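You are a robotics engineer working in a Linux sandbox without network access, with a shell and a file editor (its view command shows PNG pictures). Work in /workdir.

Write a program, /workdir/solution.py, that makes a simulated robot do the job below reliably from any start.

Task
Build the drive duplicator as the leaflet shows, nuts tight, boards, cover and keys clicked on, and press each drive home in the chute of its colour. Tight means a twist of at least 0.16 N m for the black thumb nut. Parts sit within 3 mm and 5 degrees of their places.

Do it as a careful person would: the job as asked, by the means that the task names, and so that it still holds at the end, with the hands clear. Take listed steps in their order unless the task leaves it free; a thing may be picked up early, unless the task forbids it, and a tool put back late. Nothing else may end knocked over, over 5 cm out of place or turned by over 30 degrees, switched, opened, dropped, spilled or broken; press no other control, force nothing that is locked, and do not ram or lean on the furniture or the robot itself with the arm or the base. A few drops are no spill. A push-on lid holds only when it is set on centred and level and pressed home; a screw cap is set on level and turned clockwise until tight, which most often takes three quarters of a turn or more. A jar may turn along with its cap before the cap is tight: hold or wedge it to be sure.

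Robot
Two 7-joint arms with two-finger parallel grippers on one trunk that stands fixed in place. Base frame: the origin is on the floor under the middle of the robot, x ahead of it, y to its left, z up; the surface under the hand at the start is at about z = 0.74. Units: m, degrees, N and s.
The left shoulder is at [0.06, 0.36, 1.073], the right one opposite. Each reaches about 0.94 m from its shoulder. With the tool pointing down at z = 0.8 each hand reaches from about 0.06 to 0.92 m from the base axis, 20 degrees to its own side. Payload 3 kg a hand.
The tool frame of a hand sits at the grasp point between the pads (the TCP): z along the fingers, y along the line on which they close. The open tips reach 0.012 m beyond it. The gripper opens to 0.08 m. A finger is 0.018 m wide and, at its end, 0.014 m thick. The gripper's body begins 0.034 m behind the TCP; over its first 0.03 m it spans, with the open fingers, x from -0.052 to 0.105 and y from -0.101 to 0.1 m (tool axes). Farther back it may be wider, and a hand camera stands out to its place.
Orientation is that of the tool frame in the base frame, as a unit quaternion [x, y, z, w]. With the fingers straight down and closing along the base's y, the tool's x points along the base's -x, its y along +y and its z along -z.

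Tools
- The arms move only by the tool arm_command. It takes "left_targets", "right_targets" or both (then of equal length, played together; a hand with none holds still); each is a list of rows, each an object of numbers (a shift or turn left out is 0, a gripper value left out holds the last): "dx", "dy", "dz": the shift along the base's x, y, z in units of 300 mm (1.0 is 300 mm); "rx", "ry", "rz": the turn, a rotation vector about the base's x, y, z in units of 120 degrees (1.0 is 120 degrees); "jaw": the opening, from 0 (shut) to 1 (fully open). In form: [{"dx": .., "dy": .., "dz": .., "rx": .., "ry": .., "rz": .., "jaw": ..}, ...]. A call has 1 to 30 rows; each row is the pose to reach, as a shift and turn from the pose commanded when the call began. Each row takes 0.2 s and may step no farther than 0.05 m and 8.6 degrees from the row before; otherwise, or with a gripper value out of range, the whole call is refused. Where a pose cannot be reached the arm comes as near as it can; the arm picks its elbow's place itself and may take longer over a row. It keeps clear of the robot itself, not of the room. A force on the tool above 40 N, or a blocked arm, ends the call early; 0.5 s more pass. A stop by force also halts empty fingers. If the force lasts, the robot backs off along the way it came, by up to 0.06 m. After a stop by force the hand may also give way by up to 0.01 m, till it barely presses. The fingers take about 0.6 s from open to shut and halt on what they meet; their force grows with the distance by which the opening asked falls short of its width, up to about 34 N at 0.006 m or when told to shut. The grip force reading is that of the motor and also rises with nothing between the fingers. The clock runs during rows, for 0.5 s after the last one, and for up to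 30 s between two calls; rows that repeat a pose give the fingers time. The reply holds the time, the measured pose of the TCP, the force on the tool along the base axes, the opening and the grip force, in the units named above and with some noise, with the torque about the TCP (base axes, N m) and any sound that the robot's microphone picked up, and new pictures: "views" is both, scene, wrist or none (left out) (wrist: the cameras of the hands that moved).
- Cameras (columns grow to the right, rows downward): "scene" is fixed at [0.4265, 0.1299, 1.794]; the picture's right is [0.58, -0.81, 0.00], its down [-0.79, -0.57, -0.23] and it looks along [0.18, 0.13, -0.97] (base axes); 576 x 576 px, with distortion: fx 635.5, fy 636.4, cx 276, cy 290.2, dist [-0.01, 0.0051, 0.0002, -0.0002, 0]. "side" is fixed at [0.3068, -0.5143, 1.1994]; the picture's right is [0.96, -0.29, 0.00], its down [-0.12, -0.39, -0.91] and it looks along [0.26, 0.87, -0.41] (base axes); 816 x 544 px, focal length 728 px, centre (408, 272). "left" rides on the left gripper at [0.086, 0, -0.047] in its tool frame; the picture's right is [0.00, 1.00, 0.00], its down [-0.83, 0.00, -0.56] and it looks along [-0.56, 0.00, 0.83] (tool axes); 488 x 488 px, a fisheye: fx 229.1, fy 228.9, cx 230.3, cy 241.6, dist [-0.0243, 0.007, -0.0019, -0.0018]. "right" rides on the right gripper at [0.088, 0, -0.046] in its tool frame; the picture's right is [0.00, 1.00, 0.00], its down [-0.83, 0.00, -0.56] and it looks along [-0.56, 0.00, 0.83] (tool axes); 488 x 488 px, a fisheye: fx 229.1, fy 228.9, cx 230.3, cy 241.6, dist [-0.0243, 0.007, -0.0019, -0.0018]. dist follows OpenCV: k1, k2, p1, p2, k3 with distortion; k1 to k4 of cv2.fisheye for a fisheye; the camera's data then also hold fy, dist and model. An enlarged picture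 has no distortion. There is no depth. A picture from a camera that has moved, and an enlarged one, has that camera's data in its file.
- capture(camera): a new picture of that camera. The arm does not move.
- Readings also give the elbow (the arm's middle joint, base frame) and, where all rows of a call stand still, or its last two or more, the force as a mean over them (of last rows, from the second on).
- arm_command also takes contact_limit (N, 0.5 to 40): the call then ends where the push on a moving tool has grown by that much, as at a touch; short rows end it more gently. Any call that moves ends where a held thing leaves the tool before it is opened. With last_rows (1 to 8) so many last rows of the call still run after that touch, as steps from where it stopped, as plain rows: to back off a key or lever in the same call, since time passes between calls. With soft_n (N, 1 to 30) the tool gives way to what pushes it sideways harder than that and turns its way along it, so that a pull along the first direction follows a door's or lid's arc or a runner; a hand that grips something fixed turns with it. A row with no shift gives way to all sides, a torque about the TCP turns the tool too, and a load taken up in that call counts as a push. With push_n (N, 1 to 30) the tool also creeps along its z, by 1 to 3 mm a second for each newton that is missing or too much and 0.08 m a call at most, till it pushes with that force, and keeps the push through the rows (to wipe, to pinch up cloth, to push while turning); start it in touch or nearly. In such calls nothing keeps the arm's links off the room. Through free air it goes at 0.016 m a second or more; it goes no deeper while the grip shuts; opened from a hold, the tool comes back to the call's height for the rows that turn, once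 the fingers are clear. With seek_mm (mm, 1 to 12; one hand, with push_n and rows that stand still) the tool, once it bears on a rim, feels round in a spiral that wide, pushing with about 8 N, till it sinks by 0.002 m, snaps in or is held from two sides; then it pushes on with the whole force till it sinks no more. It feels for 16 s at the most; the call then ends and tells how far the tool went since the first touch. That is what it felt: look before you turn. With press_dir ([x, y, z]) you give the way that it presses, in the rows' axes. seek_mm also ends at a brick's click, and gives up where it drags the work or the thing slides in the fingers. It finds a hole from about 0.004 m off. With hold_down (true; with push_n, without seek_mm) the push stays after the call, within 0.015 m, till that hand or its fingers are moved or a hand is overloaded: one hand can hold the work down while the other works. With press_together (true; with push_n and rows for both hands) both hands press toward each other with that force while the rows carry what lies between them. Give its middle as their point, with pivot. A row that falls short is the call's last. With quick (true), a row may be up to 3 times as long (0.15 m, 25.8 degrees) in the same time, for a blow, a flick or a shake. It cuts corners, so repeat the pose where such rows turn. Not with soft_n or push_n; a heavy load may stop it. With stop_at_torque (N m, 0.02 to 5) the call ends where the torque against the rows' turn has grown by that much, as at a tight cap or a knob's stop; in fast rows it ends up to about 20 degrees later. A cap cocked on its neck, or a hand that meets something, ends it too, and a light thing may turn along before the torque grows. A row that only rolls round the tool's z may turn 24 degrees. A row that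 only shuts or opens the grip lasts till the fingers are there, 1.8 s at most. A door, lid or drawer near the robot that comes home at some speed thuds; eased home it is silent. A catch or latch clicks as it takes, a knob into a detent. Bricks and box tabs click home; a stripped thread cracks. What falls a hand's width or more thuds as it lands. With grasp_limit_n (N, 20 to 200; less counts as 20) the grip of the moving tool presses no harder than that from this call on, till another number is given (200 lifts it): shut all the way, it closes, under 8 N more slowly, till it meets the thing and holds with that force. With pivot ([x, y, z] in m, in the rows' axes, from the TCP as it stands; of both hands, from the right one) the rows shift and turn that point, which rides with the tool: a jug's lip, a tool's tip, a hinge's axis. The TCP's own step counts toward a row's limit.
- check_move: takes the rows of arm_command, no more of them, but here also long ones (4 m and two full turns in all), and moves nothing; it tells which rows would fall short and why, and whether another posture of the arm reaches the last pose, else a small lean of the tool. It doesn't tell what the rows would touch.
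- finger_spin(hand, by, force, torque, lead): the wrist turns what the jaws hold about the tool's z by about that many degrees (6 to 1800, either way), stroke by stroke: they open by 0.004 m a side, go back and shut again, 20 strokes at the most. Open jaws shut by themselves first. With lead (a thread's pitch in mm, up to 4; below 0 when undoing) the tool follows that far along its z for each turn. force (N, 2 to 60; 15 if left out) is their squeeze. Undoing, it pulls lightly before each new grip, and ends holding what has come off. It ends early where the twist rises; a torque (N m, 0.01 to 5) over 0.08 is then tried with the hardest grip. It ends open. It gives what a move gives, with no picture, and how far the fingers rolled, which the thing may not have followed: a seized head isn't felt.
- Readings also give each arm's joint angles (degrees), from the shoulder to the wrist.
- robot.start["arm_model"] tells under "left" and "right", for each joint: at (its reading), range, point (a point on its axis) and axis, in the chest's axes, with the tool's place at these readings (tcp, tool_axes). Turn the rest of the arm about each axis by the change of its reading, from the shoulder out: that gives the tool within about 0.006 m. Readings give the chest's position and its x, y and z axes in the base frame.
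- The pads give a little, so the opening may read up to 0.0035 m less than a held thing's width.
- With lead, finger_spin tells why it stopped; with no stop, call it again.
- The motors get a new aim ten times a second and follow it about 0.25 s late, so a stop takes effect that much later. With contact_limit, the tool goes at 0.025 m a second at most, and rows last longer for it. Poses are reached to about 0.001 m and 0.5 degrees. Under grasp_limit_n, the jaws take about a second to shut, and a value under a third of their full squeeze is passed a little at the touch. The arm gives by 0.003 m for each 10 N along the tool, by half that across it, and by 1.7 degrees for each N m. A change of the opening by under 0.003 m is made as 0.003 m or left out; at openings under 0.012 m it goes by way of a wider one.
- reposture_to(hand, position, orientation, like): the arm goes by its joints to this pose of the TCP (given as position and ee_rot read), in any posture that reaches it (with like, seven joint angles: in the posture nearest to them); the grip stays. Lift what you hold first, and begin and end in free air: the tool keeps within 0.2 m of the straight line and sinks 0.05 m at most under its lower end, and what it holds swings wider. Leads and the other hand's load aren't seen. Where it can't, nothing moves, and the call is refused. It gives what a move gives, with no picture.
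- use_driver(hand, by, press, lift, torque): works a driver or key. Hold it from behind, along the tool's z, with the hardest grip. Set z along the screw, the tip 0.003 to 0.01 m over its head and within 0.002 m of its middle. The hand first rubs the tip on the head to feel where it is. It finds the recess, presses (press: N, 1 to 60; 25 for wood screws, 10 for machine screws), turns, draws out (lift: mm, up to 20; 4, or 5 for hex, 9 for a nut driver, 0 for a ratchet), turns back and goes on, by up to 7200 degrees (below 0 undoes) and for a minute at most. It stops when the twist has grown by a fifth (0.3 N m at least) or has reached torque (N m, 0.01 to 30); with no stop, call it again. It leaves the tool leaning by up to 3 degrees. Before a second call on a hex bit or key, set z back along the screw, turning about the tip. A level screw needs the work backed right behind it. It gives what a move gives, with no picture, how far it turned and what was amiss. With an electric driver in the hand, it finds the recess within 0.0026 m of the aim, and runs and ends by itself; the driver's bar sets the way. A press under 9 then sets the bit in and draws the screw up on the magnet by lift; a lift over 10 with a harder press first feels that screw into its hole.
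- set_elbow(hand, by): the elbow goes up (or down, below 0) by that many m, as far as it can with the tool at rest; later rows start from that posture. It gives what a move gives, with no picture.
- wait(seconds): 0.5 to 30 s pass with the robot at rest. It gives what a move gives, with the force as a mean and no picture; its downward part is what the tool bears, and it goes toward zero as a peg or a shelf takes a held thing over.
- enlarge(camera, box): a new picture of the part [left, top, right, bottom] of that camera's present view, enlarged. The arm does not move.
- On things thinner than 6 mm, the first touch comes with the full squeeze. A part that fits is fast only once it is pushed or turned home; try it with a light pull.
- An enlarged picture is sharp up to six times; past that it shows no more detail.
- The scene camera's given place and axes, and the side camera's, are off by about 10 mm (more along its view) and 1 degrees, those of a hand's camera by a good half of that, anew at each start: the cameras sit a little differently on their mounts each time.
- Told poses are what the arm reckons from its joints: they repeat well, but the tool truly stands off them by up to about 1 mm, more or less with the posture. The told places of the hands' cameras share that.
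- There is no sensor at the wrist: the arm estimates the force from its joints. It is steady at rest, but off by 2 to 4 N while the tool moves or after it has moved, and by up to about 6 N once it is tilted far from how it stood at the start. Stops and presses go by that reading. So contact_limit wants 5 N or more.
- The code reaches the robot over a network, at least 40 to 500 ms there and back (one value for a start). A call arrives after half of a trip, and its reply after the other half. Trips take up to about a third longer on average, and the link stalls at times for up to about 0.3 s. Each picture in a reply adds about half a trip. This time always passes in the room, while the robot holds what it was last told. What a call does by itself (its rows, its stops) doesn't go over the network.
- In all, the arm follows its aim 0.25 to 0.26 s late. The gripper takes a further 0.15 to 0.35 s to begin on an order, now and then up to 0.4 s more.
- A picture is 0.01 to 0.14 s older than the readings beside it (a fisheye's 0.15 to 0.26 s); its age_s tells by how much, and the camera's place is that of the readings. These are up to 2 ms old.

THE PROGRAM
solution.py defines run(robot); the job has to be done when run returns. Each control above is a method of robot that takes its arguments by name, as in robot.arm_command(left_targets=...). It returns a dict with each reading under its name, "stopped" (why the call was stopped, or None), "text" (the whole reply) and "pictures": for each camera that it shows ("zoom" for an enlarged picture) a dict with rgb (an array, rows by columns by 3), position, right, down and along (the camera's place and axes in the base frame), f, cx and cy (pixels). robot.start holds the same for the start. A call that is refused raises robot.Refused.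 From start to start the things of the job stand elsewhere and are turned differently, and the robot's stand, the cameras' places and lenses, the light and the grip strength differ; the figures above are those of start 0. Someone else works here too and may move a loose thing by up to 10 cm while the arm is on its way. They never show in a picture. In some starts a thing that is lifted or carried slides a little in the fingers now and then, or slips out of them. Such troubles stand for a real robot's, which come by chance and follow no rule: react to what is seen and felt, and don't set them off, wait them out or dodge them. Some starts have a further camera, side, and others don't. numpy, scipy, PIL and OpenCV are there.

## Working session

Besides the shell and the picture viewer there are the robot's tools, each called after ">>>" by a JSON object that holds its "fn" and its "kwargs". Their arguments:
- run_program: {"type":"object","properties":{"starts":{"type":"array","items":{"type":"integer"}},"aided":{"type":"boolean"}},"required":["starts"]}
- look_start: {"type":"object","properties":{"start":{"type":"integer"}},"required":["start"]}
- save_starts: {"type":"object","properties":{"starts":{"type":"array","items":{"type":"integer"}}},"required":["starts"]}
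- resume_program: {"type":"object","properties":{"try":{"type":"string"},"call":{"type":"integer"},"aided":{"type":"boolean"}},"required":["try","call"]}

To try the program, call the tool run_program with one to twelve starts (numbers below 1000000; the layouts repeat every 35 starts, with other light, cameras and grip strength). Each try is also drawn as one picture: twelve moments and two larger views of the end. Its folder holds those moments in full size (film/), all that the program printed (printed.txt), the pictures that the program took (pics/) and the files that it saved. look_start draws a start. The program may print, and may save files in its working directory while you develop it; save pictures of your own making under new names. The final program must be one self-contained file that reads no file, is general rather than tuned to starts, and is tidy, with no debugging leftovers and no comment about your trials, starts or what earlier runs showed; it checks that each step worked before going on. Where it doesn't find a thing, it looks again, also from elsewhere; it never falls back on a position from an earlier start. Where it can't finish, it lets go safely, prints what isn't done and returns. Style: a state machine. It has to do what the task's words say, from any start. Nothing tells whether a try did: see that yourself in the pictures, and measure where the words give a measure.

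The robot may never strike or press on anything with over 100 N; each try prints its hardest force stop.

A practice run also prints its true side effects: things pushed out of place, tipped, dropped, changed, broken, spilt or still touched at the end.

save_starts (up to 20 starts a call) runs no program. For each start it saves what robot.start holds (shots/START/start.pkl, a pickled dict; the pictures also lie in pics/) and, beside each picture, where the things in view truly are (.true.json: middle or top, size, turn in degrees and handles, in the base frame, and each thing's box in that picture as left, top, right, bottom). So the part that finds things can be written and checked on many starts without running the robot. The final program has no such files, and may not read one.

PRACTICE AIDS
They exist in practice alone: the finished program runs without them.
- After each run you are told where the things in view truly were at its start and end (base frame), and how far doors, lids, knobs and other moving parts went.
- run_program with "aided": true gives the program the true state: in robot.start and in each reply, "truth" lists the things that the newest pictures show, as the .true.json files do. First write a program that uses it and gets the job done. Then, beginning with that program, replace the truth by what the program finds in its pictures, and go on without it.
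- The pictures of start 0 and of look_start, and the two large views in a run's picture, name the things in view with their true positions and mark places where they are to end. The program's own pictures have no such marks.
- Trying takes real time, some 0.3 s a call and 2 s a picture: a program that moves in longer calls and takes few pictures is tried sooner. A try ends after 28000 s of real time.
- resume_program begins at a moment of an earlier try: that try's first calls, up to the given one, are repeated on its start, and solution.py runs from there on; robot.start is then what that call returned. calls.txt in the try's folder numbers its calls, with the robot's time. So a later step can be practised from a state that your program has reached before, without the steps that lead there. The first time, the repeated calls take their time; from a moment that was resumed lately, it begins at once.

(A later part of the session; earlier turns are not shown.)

```bash
cd /workdir; cat src/a_core.py src/b_shape.py
```

```text
import copy
import functools
import math
import re

import cv2
import numpy as np
from scipy.optimize import least_squares
from scipy.spatial import cKDTree
from scipy.spatial.distance import cdist
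from scipy.spatial.transform import Rotation

cv2.setNumThreads(1)

MM = 0.001
HANDS = ("left", "right")
UP = np.array([0.0, 0.0, 1.0])
TABLE = 0.74
NO_POINTS = np.zeros((0, 3))
OPEN = 80 * MM
TONES = np.array([[0.3, 0.5, 0.2], [0.6, -0.6, 0], [0.25, 0.25, -0.5]], np.float32)
PLATE_TONES = np.array([5.18, -0.03, -0.03])


# ---------------------------------------------------------------- poses

def pose(p=(0, 0, 0), R=None):
    T = np.eye(4)
    T[:3, 3] = p
    if R is not None:
        T[:3, :3] = R
    return T


def place(x=0.0, y=0.0, z=0.0, yaw=0.0):
    """An upright pose, given in mm and degrees."""
    return pose(np.array([x, y, z]) * MM, rot_z(yaw))


def rot(v):
    return cv2.Rodrigues(np.asarray(v, float))[0]


def rot_x(deg):
    return rot([math.radians(deg), 0, 0])


def rot_y(deg):
    return rot([0, math.radians(deg), 0])


def rot_z(deg):
    return rot([0, 0, math.radians(deg)])


def rotvec(R):
    return Rotation.from_matrix(R[:3, :3]).as_rotvec()


def inv(T):
    return pose(-T[:3, :3].T @ T[:3, 3], T[:3, :3].T)


def apply(T, points):
    return np.asarray(points, float) @ T[:3, :3].T + T[:3, 3]


def shifted(T, d):
    return pose(T[:3, 3] + d, T[:3, :3])


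def yaw_of(T):
    return math.degrees(math.atan2(T[1, 0] - T[0, 1], T[0, 0] + T[1, 1]))


def wrap(deg):
    return (deg + 180) % 360 - 180


def unit(v):
    return v / (np.linalg.norm(v, axis=-1, keepdims=True) + 1e-12)


def angle_between(A, B):
    return math.degrees(np.linalg.norm(rotvec(A[:3, :3].T @ B[:3, :3])))


def blend(A, B, s):
    turn = rotvec(B[:3, :3] @ A[:3, :3].T)
    return pose(A[:3, 3] + s * (B[:3, 3] - A[:3, 3]), rot(s * turn) @ A[:3, :3])


DOWN = np.diag([-1.0, 1.0, -1.0])


def tool_down(yaw, pitch=0.0):
    """Fingers down, turned by yaw; a positive pitch swings the tips away from the camera's side."""
    return rot_z(yaw) @ rot_y(-pitch) @ DOWN


# ---------------------------------------------------------------- pictures

class View:
    """A picture with its camera. T is the camera's pose in the base frame."""

    def __init__(self, picture):
        self.rgb = np.ascontiguousarray(picture["rgb"])
        axes = np.array([picture["right"], picture["down"], picture["along"]], float).T
        u, _, vt = np.linalg.svd(axes)
        self.told = pose(picture["position"], u @ vt)
        self.T = self.told.copy()
        self.f = np.array([picture["f"], picture.get("fy", picture["f"])], float)
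        self.c = np.array([picture["cx"], picture["cy"]], float)
        self.model = picture.get("model")
        self.dist = np.array(picture["dist"], float) if self.model else None
        self.size = np.array(self.rgb.shape[1::-1])
        self.screens, self.mask, self.grey = [], None, PLATE_TONES

    def pixels(self, q):
        """Pixels of points that are given in the camera's frame."""
        q = np.asarray(q, float)
        if self.model == "fisheye":
            r = np.hypot(q[..., 0], q[..., 1]) + 1e-12
            t = np.arctan2(r, q[..., 2])
            k = self.dist
            s = t * t
            xy = q[..., :2] * (t * (1 + s * (k[0] + s * (k[1] + s * (k[2] + s * k[3])))) / r)[..., None]
        else:
            xy = q[..., :2] / np.maximum(q[..., 2:], 1e-6)
            if self.model:
                k1, k2, p1, p2, k3 = self.dist
                x, y = xy[..., 0], xy[..., 1]
                s = np.minimum(x * x + y * y, 4.0)
                g = 1 + s * (k1 + s * (k2 + s * k3))
                xy = np.stack([x * g + 2 * p1 * x * y + p2 * (s + 2 * x * x),
                               y * g + p1 * (s + 2 * y * y) + 2 * p2 * x * y], -1)
        return xy * self.f + self.c

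    def project(self, points):
        return self.pixels((np.asarray(points, float) - self.T[:3, 3]) @ self.T[:3, :3])

    def rays(self, uv):
        """Directions in the base frame along which these pixels look."""
        xy = (np.asarray(uv, float) - self.c) / self.f
        if self.model == "fisheye":
            r = np.linalg.norm(xy, axis=-1, keepdims=True) + 1e-12
            t, k = r.copy(), self.dist
            for _ in range(8):
                s = t * t
                t = r / (1 + s * (k[0] + s * (k[1] + s * (k[2] + s * k[3]))))
            q = np.concatenate([xy / r * np.sin(t), np.cos(t)], -1)
        else:
            q = np.concatenate([xy, np.ones_like(xy[..., :1])], -1)
            for _ in range(4 if self.model else 0):
                q[..., :2] += xy - (self.pixels(q) - self.c) / self.f
        return unit(q) @ self.T[:3, :3].T

    def on_plane(self, uv, z):
        d = self.rays(uv)
        return self.T[:3, 3] + d * ((z - self.T[2, 3]) / d[..., 2])[..., None]

    def inside(self, uv, margin=2):
        return np.all((uv >= margin) & (uv <= self.size - 1 - margin), -1)
# ---------------------------------------------------------------- shapes

def rectangle(x0, x1, y0, y1):
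    return np.array([(x0, y0), (x1, y0), (x1, y1), (x0, y1)], float)


def circle(x, y, r, n):
    a = np.arange(n) * 2 * np.pi / n
    return np.stack([x + r * np.cos(a), y + r * np.sin(a)], -1)


class Solid:
    """An upright convex prism, given in mm."""

    def __init__(self, outline, z0, z1):
        outline = np.asarray(outline, float) * MM
        d = unit(np.roll(outline, -1, 0) - outline)
        n = np.stack([d[:, 1], -d[:, 0], 0 * d[:, 0]], -1)
        self.normals = np.vstack([n, UP, -UP])
        self.offsets = np.r_[np.sum(n[:, :2] * outline, 1), z1 * MM, -z0 * MM]
        self.corners = np.array([(*p, z * MM) for z in (z0, z1) for p in outline])

    def moved(self, T):
        other = copy.copy(self)
        other.normals, other.corners = self.normals @ T[:3, :3].T, apply(T, self.corners)
        other.offsets = self.offsets + other.normals @ T[:3, 3]
        return other

    def skin(self):
        """Points on the top and down the corners, close enough that no finger passes between them."""
        foot, top = np.split(self.corners, 2)
        lines = [(p, q, 3 * MM) for p, q in zip(top, np.roll(top, -1, 0))]
        lines += [(p, q, 8 * MM) for p, q in zip(top, foot)][::max(1, len(top) // 4)]
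        points = [np.linspace(p, q, math.ceil(np.linalg.norm(q - p) / gap), endpoint=False) for p, q, gap in lines]
        x, y = (np.arange(top[:, i].min() + 5 * MM, top[:, i].max(), 9 * MM) for i in (0, 1))
        grid = np.stack([*np.meshgrid(x, y), np.full((len(y), len(x)), top[0, 2])], -1).reshape(-1, 3)
        return np.vstack(points + [grid[self.distance(grid) < 0.1 * MM]])

    def distance(self, points):
        """A lower bound of the distance of these points, negative inside."""
        d = points @ self.normals.T - self.offsets
        side, height = d[:, :-2].max(1), d[:, -2:].max(1)
        return np.where((side > 0) & (height > 0), np.hypot(side, height), np.maximum(side, height))


class Shape:
    """The solids of a thing and the edges by which it is seen, given in mm and kept in m."""

    def __init__(self, pitch=1.0):
        self.solids, self.rows, self.pitch = [], [], pitch

    def edge(self, p, q, a, b, radius=0.0, weight=1.0):
        """The edge p-q between faces with the normals a and b. A rounded one is given by its axis."""
        p, q = np.array(p, float), np.array(q, float)
        n = max(1, round(np.linalg.norm(q - p) / self.pitch))
        for s in (np.arange(n) + 0.5) / n:
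            self.rows.append([*(p + s * (q - p)) * MM, *unit(q - p), *a, *b, radius * MM, weight])

    def rim(self, outline, z, face=1, wall=1, trim=0.6, radius=0.0, weight=1.0):
        """The edges round a level face that looks up (1) or down (-1); wall is -1 round a hole."""
        for p, q in zip(outline, np.roll(outline, -1, 0)):
            d = unit(q - p)
            n = wall * np.array([d[1], -d[0], 0])
            inward = -radius * (n + face * UP)
            self.edge(np.r_[p + trim * d, z] + inward, np.r_[q - trim * d, z] + inward, face * UP, n,
                      radius, weight)

    def ring(self, x, y, r, z, face=1, wall=1, radius=0.0, weight=1.0):
        n = max(12, round(2 * np.pi * r / self.pitch))
        for c, s in circle(0, 0, 1, n):
            out = wall * np.array([c, s, 0])
            p = np.array([x + r * c, y + r * s, z]) - radius * (out + face * UP)
            self.rows.append([*p * MM, -s, c, 0, *(face * UP), *out, radius * MM, weight])

    def uprights(self, outline, z0, z1, radius=0.0, weight=1.0):
        d = unit(np.roll(outline, -1, 0) - outline)
        n = np.stack([d[:, 1], -d[:, 0], 0 * d[:, 0]], -1)
        for p, a, b in zip(outline, np.roll(n, 1, 0), n):
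            p = p - radius * (a + b)[:2]
            self.edge((*p, z0 + 0.5), (*p, z1 - 0.5), a, b, radius, weight)

    def box(self, x0, x1, y0, y1, z0, z1, top=1.0, sides=1.0, foot=0.0, corner=0.0):
        outline = rectangle(x0, x1, y0, y1)
        cut = 0.55 * corner + 0.01
        self.solids.append(Solid([(x0 + cut, y0), (x1 - cut, y0), (x1, y0 + cut), (x1, y1 - cut), (x1 - cut, y1),
                                  (x0 + cut, y1), (x0, y1 - cut), (x0, y0 + cut)] if corner else outline, z0, z1))
        if top:
            self.rim(outline, z1, trim=corner + 0.6, weight=top)
        if foot:
            self.rim(outline, z0, face=-1, trim=corner + 0.6, weight=foot)
        if sides:
            self.uprights(outline, z0, z1, corner, sides)

    def cylinder(self, x, y, r, z0, z1, top=1.0, sides=1.0, foot=0.0):
        self.solids.append(Solid(circle(x, y, r, 12), z0, z1))
        if top:
            self.ring(x, y, r, z1, weight=top)
        if foot:
            self.ring(x, y, r, z0, face=-1, weight=foot)
        if sides:
            self.uprights(rectangle(x - r, x + r, y - r, y + r), z0, z1, r, sides)

    def add(self, other, T, weight=1.0):
        """Takes in another shape that stands at the pose T."""
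        self.solids += [solid.moved(T) for solid in other.solids]
        turned = [v @ T[:3, :3].T for v in (other.along, other.a, other.b)]
        if weight:
            self.rows += list(np.column_stack([apply(T, other.point), *turned, other.radius, weight * other.weight]))

    def done(self):
        rows = np.array(self.rows).reshape(-1, 14)
        self.point, self.along, self.a, self.b = (rows[:, i:i + 3] for i in (0, 3, 6, 9))
        self.radius, self.weight = rows[:, 12], rows[:, 13]
        faces = np.arange(max(len(s.offsets) for s in self.solids))
        self.normals = np.array([s.normals.take(faces, 0, mode="clip") for s in self.solids])
        self.offsets = np.array([s.offsets.take(faces, mode="clip") for s in self.solids])
        self.centres = np.array([s.corners.mean(0) for s in self.solids])
        self.radii = np.array([np.linalg.norm(s.corners - s.corners.mean(0), axis=1).max() for s in self.solids])
        corners = np.vstack([s.corners for s in self.solids])
        self.low, self.high = corners.min(0), corners.max(0)
        self.middle = (self.low + self.high) / 2
        self.corners = np.array([(x, y, z) for x in (self.low[0], self.high[0])
                                 for y in (self.low[1], self.high[1]) for z in (self.low[2], self.high[2])])
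        return self

    def skin(self):
        return np.vstack([solid.skin() for solid in self.solids])

    def hides(self, points, eye, grow):
        """Which of these points lie behind the solids, grown by grow, as seen from eye."""
        sight = unit(eye - points)
        ahead = np.maximum(sight @ self.centres.T - np.sum(sight * points, 1, keepdims=True), 0)
        i, j = np.nonzero(cdist(points, self.centres, "sqeuclidean") - ahead ** 2 < (self.radii + 2 * grow) ** 2)
        normals = self.normals[j]
        room = self.offsets[j] + grow - np.einsum("kfc,kc->kf", normals, points[i])
        rate = np.einsum("kfc,kc->kf", normals, eye - points[i])
        t = room / np.where(np.abs(rate) < 1e-12, 1e-12, rate)
        enter, leave = np.where(rate < 0, t, 0).max(1), np.where(rate >= 0, t, 1).min(1)
        hidden = np.zeros(len(points), bool)
        hidden[i[np.maximum(enter, 0) < np.minimum(leave, 1)]] = True
        return hidden

    def facing(self, eye):
        """Which edge points face eye (in the shape's frame), and where they are as seen from there."""
        sight = eye - self.point
        sight -= self.along * np.sum(sight * self.along, 1, keepdims=True)
        far = np.linalg.norm(sight, axis=1, keepdims=True) + 1e-9
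        sight /= far
        fa, fb = np.sum(sight * self.a, 1), np.sum(sight * self.b, 1)
        out = np.cross(self.along, sight)
        out *= np.sign(np.sum(out * (self.a + self.b), 1, keepdims=True))
        seen = np.where(self.radius > 0, fa * fb < 0, np.maximum(fa, fb) > 0.08)
        return seen, self.point + self.radius[:, None] * unit(out + sight * self.radius[:, None] / far)

    def visible(self, eye):
        """The numbers and places of the edge points that are seen from eye."""
        seen, points = self.facing(eye)
        index = np.flatnonzero(seen)
        index = index[~self.hides(points[index], eye, -0.2 * MM)]
        return index, points[index]
```

```bash
cd /workdir; cat src/c_parts.py src/d_fit.py
```

```text
# ---------------------------------------------------------------- the parts of the kit (mm, from the middle of the foot)

ROWS = {"A": 49, "B": 5}
LETTERS = {"A": ([(-4.7, -4.4), (-1.25, 4.7)], [(1.25, 4.7), (4.7, -4.4)], [(-1.7, -2.5), (1.7, -2.5)]),
           "B": ([(-4.45, -4.6), (-4.45, 4.6)], [(-3.8, 5.25), (1.2, 5.25), (3.4, 4.4), (4.1, 2.5)],
                 [(-3.8, -5.25), (1.3, -5.25), (3.6, -4.5), (4.7, -2.4)])}
STUDS = ((-88, 27), (88, 27))
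STEMS = (2, 26, 50)
PLATE = 10
PANEL = -47


def base_shape():
    s = Shape(3.0)
    s.solids += [Solid(rectangle(-103, 103, -74, 74), 3, 7.5), Solid(rectangle(-101, 101, -72, 72), 2, PLATE)]
    s.rim(rectangle(-104, 104, -75, 75), PLATE, trim=4, radius=3.7, weight=0.5)
    s.rim(rectangle(-104, 104, -75, 75), 2, face=-1, trim=4, radius=3.7, weight=0.2)
    s.pitch = 0.8
    for row, strokes in LETTERS.items():
        for stroke in strokes:
            for (x0, y0), (x1, y1) in zip(stroke, stroke[1:]):
                s.edge((x0, y0 + ROWS[row], PLATE), (x1, y1 + ROWS[row], PLATE), UP, UP, weight=2)
    for x, y in [(x, y) for y in ROWS.values() for x in (-66, -35, 28, 66)] + [(-48, -47), (36, -55)]:
        s.cylinder(x, y, 3, PLATE, 13, top=0.3, foot=1)
        s.cylinder(x, y, 2, 13, 15, sides=0)
    for x, y in STUDS:
        s.cylinder(x, y, 2.95, PLATE, 37.5, top=0, foot=1)
        s.ring(x, y, 2.95, 38.7, radius=1.5)
    return s.done()


def board_shape(length, width, top):
    s = Shape()
    s.box(-length, length, -width, width, top - 1.6, top, sides=0)
    s.box(0.2 - length, length - 0.2, 0.1 - width, width - 0.1, 0, top - 1.6, top=0, foot=0.5, corner=1.5)
    return s


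def connector_shape():
    s = board_shape(45, 13, 7.6)
    s.box(-42, 1.2, 7.45, 11.6, 7.6, 14.3, foot=0.5)
    return s.done()


def switch_shape():
    s = board_shape(60, 16, 7.8)
    s.box(-52, -16, -4.9, 4.9, 7.8, 14, foot=0.5)
    for x in STEMS:
        s.box(x - 6, x + 6, -6, 6, 7.8, 11.3, sides=0)
        s.box(x - 2.3, x + 2.3, -2.3, 2.3, 11.3, 21.9, foot=0.5)
    return s.done()


def chute_shape():
    s = Shape(1.5)
    for side in (-1, 1):
        s.solids += [Solid(rectangle(-55.2, 55.2, *sorted(side * np.array([14.5, 17.5]))), 0, 51.8),
                     Solid(rectangle(*sorted(side * np.array([52.2, 55.2])), -17.5, 17.5), 0, 51.8)]
        s.box(*sorted(side * np.array([54, 98])), -12, 12, 0, 5.8, foot=0.5)
        s.ring(side * 66, 0, 3.25, 5.8, wall=-1)
    outline = rectangle(-55.2, 55.2, -17.5, 17.5)
    s.rim(outline, 51.8)
    s.rim(outline, 0, face=-1, weight=0.5)
    s.uprights(outline, 0, 51.8)
    s.rim(rectangle(-51.3, 51.3, -13.55, 13.55), 49.7, wall=-1)
    return s.done()


def clamp_shape():
    s = Shape(0.7)
    s.box(-10, 10, -32, 32, 5.3, 15, foot=1, corner=2.2)
    s.box(-9.6, 9.6, -9.3, 9.3, 0, 5.3, top=0, foot=0.5)
    s.ring(0, 0, 3.35, 15, wall=-1)
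    return s.done()


def nut_shape():
    s = Shape(0.6)
    s.cylinder(0, 0, 11.7, 0, 10.5, top=0, sides=0.5, foot=0.5)
    s.cylinder(0, 0, 11, 10.5, 11.5, sides=0)
    s.ring(0, 0, 3.35, 11.5, wall=-1)
    return s.done()


def display_shape():
    s = Shape(0.7)
    s.box(-20.85, 20.85, -8.95, 8.95, 6.2, 17, foot=1)
    s.solids.append(Solid(rectangle(-15, 15, -2, 2), 0, 6.2))
    s.rim(rectangle(-18.1, 18.1, -6.55, 6.55), 17)
    return s.done()


def cover_shape():
    s = Shape()
    s.box(-63.5, 63.5, -19.5, 19.5, 0, 16.1, foot=0.5, corner=2.2)
    s.rim(rectangle(-56, -12, -10, 10), 16.1, wall=-1)
    for x in STEMS:
        s.rim(rectangle(x - 3.6, x + 3.6, -3.6, 3.6), 16.1, wall=-1)
    return s.done()


def key_shape():
    s = Shape(0.5)
    s.cylinder(0, 0, 7.5, 0, 9.7, top=0, foot=1)
    s.solids.append(Solid(circle(0, 0, 6.5, 12), 9.7, 10.9))
    s.ring(0, 0, 7.5, 10.9, radius=1.2)
    return s.done()


def drive_shape():
    s = Shape(1.5)
    s.box(-50.8, 50.8, -12.5, 12.5, 0, 144.2, top=0, sides=0.4)
    s.solids.append(Solid(rectangle(-44, 44, -10, 10), 144.2, 147))
    s.rim(rectangle(-40.2, 40.2, -9.3, 9.3), 147)
    s.edge((-45, -12.3, 144.2), (45, -12.3, 144.2), UP, (0, -1, 0), weight=0.5)
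    for side in (-1, 1):
        s.edge((side * 50.6, -9, 144.2), (side * 50.6, 1, 144.2), UP, (side, 0, 0))
    return s.done()


class Grip:
    """A way to hold a part: the tool's pose T in the part's frame and the width between the pads.

    The tips are at (x, y, z) in mm. They close along the part's y, or along its x for a yaw of 90. Where reach or room
    is short, the hand meets the part askew, at the pose `first`. The part then lines up with the pads more or less."""

    def __init__(self, x, y, z, yaw, pitch, width, cost, roll, skew):
        R, slant = tool_down(yaw, pitch), math.radians(math.hypot(roll, skew))
        self.T = pose(np.array([x, y, z + 8 * abs(math.sin(math.radians(pitch)))]) * MM - 12 * MM * R[:, 2], R)
        self.first = pose(apply(self.T, 4 * MM * UP), rot_z(skew) @ R @ rot_x(roll)) @ place(z=-4)
        self.width, self.askew = width * MM, slant > 0
        self.widest = (width + 18 * math.sin(slant)) / math.cos(slant) * MM
        self.opening = min(OPEN, self.widest + 10 * MM)
        tips = [(u * 9 * MM, v * (self.opening / 2 + 13 * MM), 12 * MM) for u in (-1, 1) for v in (-1, 1)]
        self.first[2, 3] += max(0.0, 0.5 * MM - apply(self.first, tips)[:, 2].min())
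        self.cost = cost + (pitch / 25) ** 2 + (6 + abs(roll) + abs(skew) / 4) * self.askew


def grips(spots, yaw, width, cost=0.0, pitches=(0, -12, 12, -18, -24, 24, -36), both_ways=True, slants=((0, 0),)):
    return [Grip(x, y, z, yaw + flip, pitch, width, cost + extra, *slant) for x, y, z, extra in spots
            for flip in ((0, 180) if both_ways else (0,)) for pitch in pitches for slant in slants]


def askew(spots, yaw, width, rolls, skews=(), pitches=(0, -12, 12, -24, 24, -36), both_ways=False):
    rolls, skews = ([0] + [sign * angle for angle in angles for sign in (-1, 1)] for angles in (rolls, skews))
    return grips(spots, yaw, width, 0, pitches, both_ways, [(roll, skew) for roll in rolls for skew in skews][1:])


class Paint:
    """A patch of one colour on top of a part or on its front or back. Colours are tones less those of the base."""

    def __init__(self, colour, x, y, z):
        light = np.exp(np.linalg.solve(TONES, colour))
        self.colours = np.log(light + GLARES[:, None]) @ TONES.T
        self.leeway = (0.4, 0.1, 0.09) + np.abs(self.colours) * (0, 0.2, 0.25)
        self.normal = np.array([0, np.sign(y), 0]) if np.ndim(z) else UP
        spans = [np.linspace(*span, 5) if np.ndim(span) else [span] for span in (x, y, z)]
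        self.points = np.stack(np.meshgrid(*spans), -1).reshape(-1, 3) * MM

    def agreement(self, tones):
        """How well these tones agree with the paint under more or less glare, from 0 to 1."""
        misses = np.sum(((tones[:, None] - self.colours) / self.leeway) ** 2, -1)
        return np.mean(np.max(np.exp(-0.5 * misses - 0.7 * GLARES), 1))


GLARES = np.array([0, 0.12, 0.3, 0.6])
GREY, WHITE, BLACK, SILVER = (-0.05, 0, 0), (0.2, 0.02, 0.03), (-1.15, -0.03, 0), (-0.4, -0.04, 0)
GREEN, TEAL, ORANGE = (-0.65, -0.42, 0), (-0.55, -0.5, -0.16), (-0.4, 0.31, 0.47)
RED, YELLOW, SCREEN = (-0.67, 0.58, 0.3), (-0.17, 0.1, 0.55), (-0.17, -0.05, 0.09)


class Kind:
    """A kind of part. top is the height of its clearest rims; turns lists the turns that leave it the same.

    A part that clicks on has presses: ways to set the fingertips on its middle."""

    def __init__(self, name, shape, top, paints, turns=(0,), holds=(), presses=()):
        self.name, self.shape, self.top, self.paints = name, shape, top * MM, paints
        self.turns, self.grips, self.presses, self.round = turns, holds, presses, len(turns) > 2


def presses(x, y, z, yaws, opening=0):
    return [grip for yaw in yaws for grip in grips([(x, y, z, 0)], yaw, opening, pitches=(0, -10, 10, -20, 20))]


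HALF, ROUND = (0, 180), tuple(range(0, 360, 15))
CHUTE_GRIPS = (grips([(x, 0, 36, abs(x) / 15) for x in (0, -25, 25)], 0, 35, both_ways=False)
               + grips([(x, y, 38, abs(x) / 15) for x in (0, -25, 25) for y in (-15.5, 15.5)], 0, 4, 0.5,
                       both_ways=False)
               + grips([(x, 0, 36, 0) for x in (-53.2, 53.2)], 90, 4, 2.0, (0, -8, 8, -16, 16), False)
               + grips([(x, 0, 39, 0) for x in (-53.2, 53.2)], 90, 4, 2.0, (-24, 24, -30, 30), False)
               + askew([(0, 0, 36, 0)], 0, 35, (8, 16, 24)))
KEY_GRIPS = grips([(0, 0, 2, 0)], 0, 15, both_ways=False) + askew([(0, 0, 2, 0)], 0, 15, [8])
DRIVE_GRIPS = (grips([(0, 0, 126, 0), (-25, 0, 124, 5), (25, 0, 124, 5)], 0, 25.5, pitches=range(-60, 61, 10))
               + askew([(0, 0, 126, 0)], 0, 25.5, (5, 10, 15, 20, 25), (), range(-45, 46, 15), True))

BASE = Kind("base", base_shape(), 7, [Paint(GREY, (-90, 90), (-68, -62), PLATE)])
CONNECTOR = Kind("connector board", connector_shape(), 7.6,
                 [Paint(GREEN, (5, 40), (-11, -8), 7.6), Paint(GREEN, (-40, 40), (-6, 0), 7.6),
                  Paint(BLACK, (-38, -3), (9, 10), 14.3)],
                 holds=grips([(x, 0, 1.5, abs(x) / 10) for x in (0, -18, 18)], 0, 26)
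                 + grips([(-20, 9.5, 8.6, 0)], 90, 44, 4.0)
                 + askew([(-8, 9.5, 8.6, 0)], 0, 4.2, [8], [20], both_ways=True), presses=presses(0, -3, 7.6, [90]))
CHUTE, KEY, DRIVE = chute_shape(), key_shape(), drive_shape()
TEAL_CHUTE, ORANGE_CHUTE = (
    Kind(name + " chute", CHUTE, 51, [Paint(colour, (-50, 50), y, 51.3) for y in (-15.6, 15.6)], HALF, CHUTE_GRIPS)
    for name, colour in (("teal", TEAL), ("orange", ORANGE)))
CLAMP = Kind("clamp bar", clamp_shape(), 15, [Paint(GREY, (-6, 6), y, 15) for y in ((-28, -8), (8, 28))], HALF,
             grips([(0, 0, 6.5, 0)], 90, 20, 1.0, both_ways=False) + grips([(0, 0, 6.5, 0)], 0, 64, both_ways=False)
             + askew([(0, 0, 6.5, 0)], 90, 20, [8], [20]))
NUT = Kind("thumb nut", nut_shape(), 11.5, [Paint(BLACK, (-7, 7), (-7, 7), 11.5)], ROUND,
           grips([(0, 0, 2, 0)], 0, 23.5, pitches=(0, -8, 8, -16, 16, -24, 24, -30, -36, -42), both_ways=False)
           + askew([(0, 0, 2, 0)], 0, 23.5, [8]))
SWITCH = Kind("switch board", switch_shape(), 7.2,
              [Paint(GREEN, (-55, 55), y, 7.8) for y in (-12, 12)] + [Paint(BLACK, (-48, -20), (-3, 3), 14)],
              holds=grips([(26, 0, 14.8, 0)], 90, 52.6, 2.0) + grips([(14, 0, 14.8, 0)], 90, 28.6, 2.0)
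              + grips([(x, 0, 1.5, abs(x) / 8) for x in (0, -25, 25, -50, 50)], 0, 32)
              + askew([(2, 0, 13, 0)], 0, 4.6, (8, 16), (20, 40), both_ways=True),
              presses=presses(-24, 0, 14, [0]))
DISPLAY = Kind("display", display_shape(), 17, [Paint(SCREEN, (-14, 14), (-4, 4), 17)], HALF,
               grips([(0, 0, 7.5, 0)], 0, 18, both_ways=False) + grips([(0, 0, 7.5, 0)], 90, 41.7, both_ways=False)
               + askew([(0, 0, 7.5, 0)], 0, 18, [8], (20, 35)) + askew([(0, 0, 7.5, 0)], 90, 41.7, (), (12, 24)),
               presses(0, 0, 17, [0, 90]))
COVER = Kind("cover", cover_shape(), 16.1, [Paint(BLACK, (-58, 58), y, 16.1) for y in (-15, 15)],
             holds=grips([(x, 0, 4, abs(x) / 20) for x in (0, -25, 25)], 0, 39)
             + grips([(x, 0, 2, 0) for x in (-62.5, 62.5)], 0, 39, 3.0, (-36, -30, -24, -18, 18, 24, 30, 36))
             + askew([(0, 0, 4, 0), (-40, 0, 4, 2), (40, 0, 4, 2)], 0, 39, [8], [20], both_ways=True),
             presses=presses(0, 0, 16.1, [0], 12))
WHITE_KEY, RED_KEY, YELLOW_KEY = (
    Kind(name + " key", KEY, 10, [Paint(colour, (-4, 4), (-4, 4), 10.9)], ROUND, KEY_GRIPS, presses(0, 0, 10.9, [0]))
    for name, colour in (("white", WHITE), ("red", RED), ("yellow", YELLOW)))
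TEAL_DRIVE, ORANGE_DRIVE = (
    Kind(name + " drive", DRIVE, 146, [Paint(colour, x, (-6, 6), 147) for x in ((-35, -5), (5, 35))],
         holds=DRIVE_GRIPS, presses=presses(0, 0, 147, [0, 45, 90, 135]))
    for name, colour in (("teal", TEAL), ("orange", ORANGE)))
DRIVE_SIDES = [Paint(SILVER, (-35, 35), -12.6, (131, 140)), Paint(BLACK, (-35, 35), 12.6, (131, 140))]


class Seat:
    """A place in the duplicator. The part first meets it `entry` mm above it, and slides in freely to `rest` mm."""

    def __init__(self, kind, label, x, y, z, entry, rest):
        self.kind, self.name, self.T = kind, (label + " " + kind.name).strip(), place(x, y, z)
        self.entry, self.rest = entry * MM, rest * MM


LEAFLET = [
    [Seat(CONNECTOR, side, 0, y, PLATE, 5, 1) for side, y in zip(("rear", "front"), ROWS.values())],
    [Seat(TEAL_CHUTE, "", 0, ROWS["A"], PLATE, 15, 0), Seat(ORANGE_CHUTE, "", 0, ROWS["B"], PLATE, 15, 0)],
    [Seat(CLAMP, side, x, y, PLATE + 0.6, 28.5, 0) for side, (x, y) in zip(HANDS, STUDS)],
    [Seat(NUT, side, x, y, PLATE + 15.6, 13.5, 6.4) for side, (x, y) in zip(HANDS, STUDS)],
    [Seat(SWITCH, "", 0, PANEL, PLATE, 5, 1)],
    [Seat(DISPLAY, "", -34, PANEL, PLATE + 7.8, 6.5, 1.5)],
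    [Seat(COVER, "", 0, PANEL, PLATE, 25, 1.5)],
    [Seat(kind, "", x, PANEL, PLATE + 16.5, 6, 1.5) for kind, x in zip((WHITE_KEY, RED_KEY, YELLOW_KEY), STEMS)],
    [Seat(kind, "", 0, y, PLATE + 7.6, 45, 7) for kind, y in zip((TEAL_DRIVE, ORANGE_DRIVE), ROWS.values())],
]
# ---------------------------------------------------------------- fitting a shape to the edges in pictures

def tones(rgb):
    """Brightness and two colour channels in which a step counts alike in light and in shade."""
    return cv2.transform(np.log(rgb.astype(np.float32) + 14), TONES)


def total(image):
    return cv2.transform(image, np.ones((1, image.shape[2]), np.float32))


def sample(image, uv):
    flat = np.ascontiguousarray(uv, np.float32).reshape(-1, uv.shape[-2] if uv.ndim > 2 else 1, 2)
    parts = [cv2.remap(image, flat[i:i + 30000], None, cv2.INTER_LINEAR, borderMode=cv2.BORDER_REPLICATE)
             for i in range(0, len(flat), 30000)]
    return np.concatenate(parts).reshape(uv.shape[:-1] + image.shape[2:])


@functools.lru_cache(maxsize=14)
def smoothed(view, sigma):
    return tones(cv2.GaussianBlur(view.rgb.astype(np.float32), (0, 0), sigma))


def directions(image, faint):
    """The direction of the edge in each pixel, as cosine and sine of twice its angle, short where it is faint."""
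    gx, gy = (cv2.Sobel(image, cv2.CV_32F, *order, scale=1 / 8) for order in ((1, 0), (0, 1)))
    a, b = total(gx * gx - gy * gy), 2 * total(gx * gy)
    length = cv2.magnitude(a, b) + np.float32(faint ** 2)
    return cv2.merge([a / length, b / length])


@functools.lru_cache(maxsize=8)
def edge_directions(view, sigma):
    return directions(smoothed(view, sigma), 0.03 / sigma)


class Outline:
    """The edge points of a shape at the pose T that one view shows, less those behind other things."""

    def __init__(self, view, shape, T, screens=(), most=420):
        eye = view.T[:3, 3]
        index, points = shape.visible(apply(inv(T), eye))
        world = apply(T, points)
        uv = view.project(world)
        step = view.project(world + 0.2 * MM * shape.along[index] @ T[:3, :3].T) - uv
        scale = view.f[0] * MM / np.linalg.norm(world - eye, axis=1)
        keep = view.inside(uv, 4) & (np.linalg.norm(step, axis=1) > 0.05 * scale)
        keep &= (world - eye) @ view.T[:3, 2] > 0
        for other, at, grow in list(screens) + view.screens:
            back = inv(at)
            keep[keep] = ~other.hides(apply(back, world[keep]), apply(back, eye), grow)
        keep = np.flatnonzero(keep)
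        if len(keep) > most:
            keep = keep[np.linspace(0, len(keep) - 1, most).astype(int)]
        self.view, self.index, self.points, self.uv = view, index[keep], points[keep], uv[keep]
        self.weight = shape.weight[self.index]
        self.along = unit(step[keep])
        self.normal = self.along[:, ::-1] * [1, -1]
        self.scale = float(np.median(scale[keep])) if len(keep) else 1.0

    def steps(self, reach):
        """The strength of the picture's steps across each edge point, up to reach pixels to either side."""
        gap = max(0.5, reach / 14)
        image = smoothed(self.view, 0.7 if gap < 1 else 1.4)
        offsets = np.arange(-math.ceil(reach / gap) - 2, math.ceil(reach / gap) + 3) * gap
        line = self.uv[:, None] + offsets[:, None] * self.normal[:, None]
        wide = np.clip(0.3 * self.scale, 1.0, 2.0)
        profile = sum(sample(image, line + k * wide * self.along[:, None]) for k in (-1, 0, 1)) / 3
        return offsets[2:-2], np.linalg.norm(profile[:, 3:-1] + 0.5 * profile[:, 4:]
                                             - profile[:, 1:-3] - 0.5 * profile[:, :-4], axis=2) / (2 * gap)

    def match(self, reach):
        """Finds the step nearest to each edge point; a point without one gets no trust."""
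        offsets, strength = self.steps(reach)
        floor = 1.5 * np.percentile(strength, 30) + 0.004
        peak = np.zeros(strength.shape, bool)
        peak[:, 1:-1] = (strength[:, 1:-1] >= strength[:, :-2]) & (strength[:, 1:-1] > strength[:, 2:])
        clear = np.maximum(strength - floor, 0)
        merit = peak * clear / (clear + 0.05) * np.exp(-1.2 * (offsets / reach) ** 2)
        k = np.clip(merit.argmax(1), 1, len(offsets) - 2)
        n = np.arange(len(k))
        before, at, after = strength[n, k - 1], strength[n, k], strength[n, k + 1]
        fine = np.clip(0.5 * (before - after) / np.minimum(before - 2 * at + after, -1e-9), -0.5, 0.5)
        self.reach, self.offset = reach, offsets[k] + fine * (offsets[1] - offsets[0])
        self.found = self.uv + self.offset[:, None] * self.normal
        self.trust = (merit[n, k] > 0) * clear[n, k] / (clear[n, k] + 0.012)
        return self

    def misses(self, T):
        return np.sum((self.view.project(apply(T, self.points)) - self.found) * self.normal, 1)

    def support(self):
        """The share of the edge points that have a step in the picture right on them."""
        near = np.abs(self.offset) < 0.7 + 0.25 * self.scale
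        return float(np.sum(self.weight * near * np.minimum(1, 2 * self.trust))), float(np.sum(self.weight))


def twist(x):
    """The pose for a shift in mm and a turn in degrees."""
    return pose(np.asarray(x[:3]) * MM, rot(np.radians(x[3:6])))


def untwist(T):
    return np.r_[T[:3, 3] / MM, np.degrees(rotvec(T))]


def adjust(sights, x, spread, reaches, screens=()):
    """Changes the numbers x until in each sight (view, shape, placing) the shape lies on the view's edges.

    placing(x, view) gives the shape's pose, spread how far each number may be from nought, and reaches how
    far (mm) each round looks for an edge. Gives the numbers and the share of the edges that were found."""
    stiff = np.diag(1 / np.asarray(spread, float) ** 2)
    for reach in tuple(reaches) + (None,):
        outlines = [(Outline(view, shape, placing(x, view), screens), placing) for view, shape, placing in sights]
        outlines = [(o.match(max(2.0, (reach or 0.5) * o.scale)), placing) for o, placing in outlines
                    if len(o.index) >= 8]
        if not outlines:
            return x, 0.0
        for _ in range(3 if reach else 0):
            normal, pull = stiff.copy(), stiff @ x
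            for o, placing in outlines:
                r = o.misses(placing(x, o.view))
                J = np.stack([o.misses(placing(x + 0.02 * e, o.view)) - r for e in np.eye(len(x))], 1) / 0.02
                w = o.weight * o.trust / (1 + (r / (0.3 * o.reach)) ** 2) ** 2
                w *= min(1.0, 24 / len(r)) / (0.25 ** 2 + (0.06 * o.scale) ** 2)
                normal += J.T @ (J * w[:, None])
                pull += J.T @ (w * r)
            x = x - np.linalg.solve(normal, pull)
    found, sought = np.sum([o.support() for o, _ in outlines], 0)
    return x, found / sought


def fit(views, shape, T, spread, reaches=(2.0, 1.0, 0.5, 0.4), screens=(), prior=None):
    """The shape's pose, sought from T on, and its share of edges found.

    spread tells how far it may be from prior, in mm and degrees along the shape's own axes."""
    pivot, back = pose(shape.middle), pose(-shape.middle)
    frame = (T if prior is None else prior) @ pivot
    sights = [(view, shape, lambda x, _: frame @ twist(x) @ back) for view in views]
    x, support = adjust(sights, untwist(inv(frame) @ T @ pivot), spread, reaches, screens)
    return frame @ twist(x) @ back, support


def lattice(axes, reach, step):
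    """Shifts of up to reach mm along two axes."""
    n = np.arange(-round(reach / step), round(reach / step) + 1) * step * MM
    return np.stack(np.meshgrid(n, n), -1).reshape(-1, 2) @ np.asarray(axes, float)


def sweep(views, shape, poses, shifts, screens=(), count=3):
    """Tries each pose at each shift, and gives the few at which the pictures' edges run most like the shape's."""
    found = []
    for T in poses:
        score, weight = np.zeros(len(shifts)), 1e-6
        for view in views:
            o = Outline(view, shape, T, screens, 200)
            if len(o.index) < 8:
                continue
            sigma = 0.7 if o.scale < 2 else 1.4 if o.scale < 5 else 2.8
            world = apply(T, o.points)
            slope = np.stack([view.project(world + 2 * MM * e) - o.uv for e in np.eye(3)], 1) / (2 * MM)
            edges = sample(edge_directions(view, sigma), o.uv[:, None] + shifts @ slope)
            x, y = o.normal.T
            score += np.einsum("nkc,nc->k", edges, np.stack([x * x - y * y, 2 * x * y], 1) * o.weight[:, None])
            weight += o.weight.sum()
        found.append((score.max() / weight, shifted(T, shifts[score.argmax()])))
    return [T for _, T in sorted(found, key=lambda f: -f[0])[:count]]


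def best_fit(views, shape, poses, spread, reaches=(1.5, 1.0, 0.5, 0.4), screens=()):
    return max((fit(views, shape, T, spread, reaches, screens) for T in poses), key=lambda found: found[1])
```

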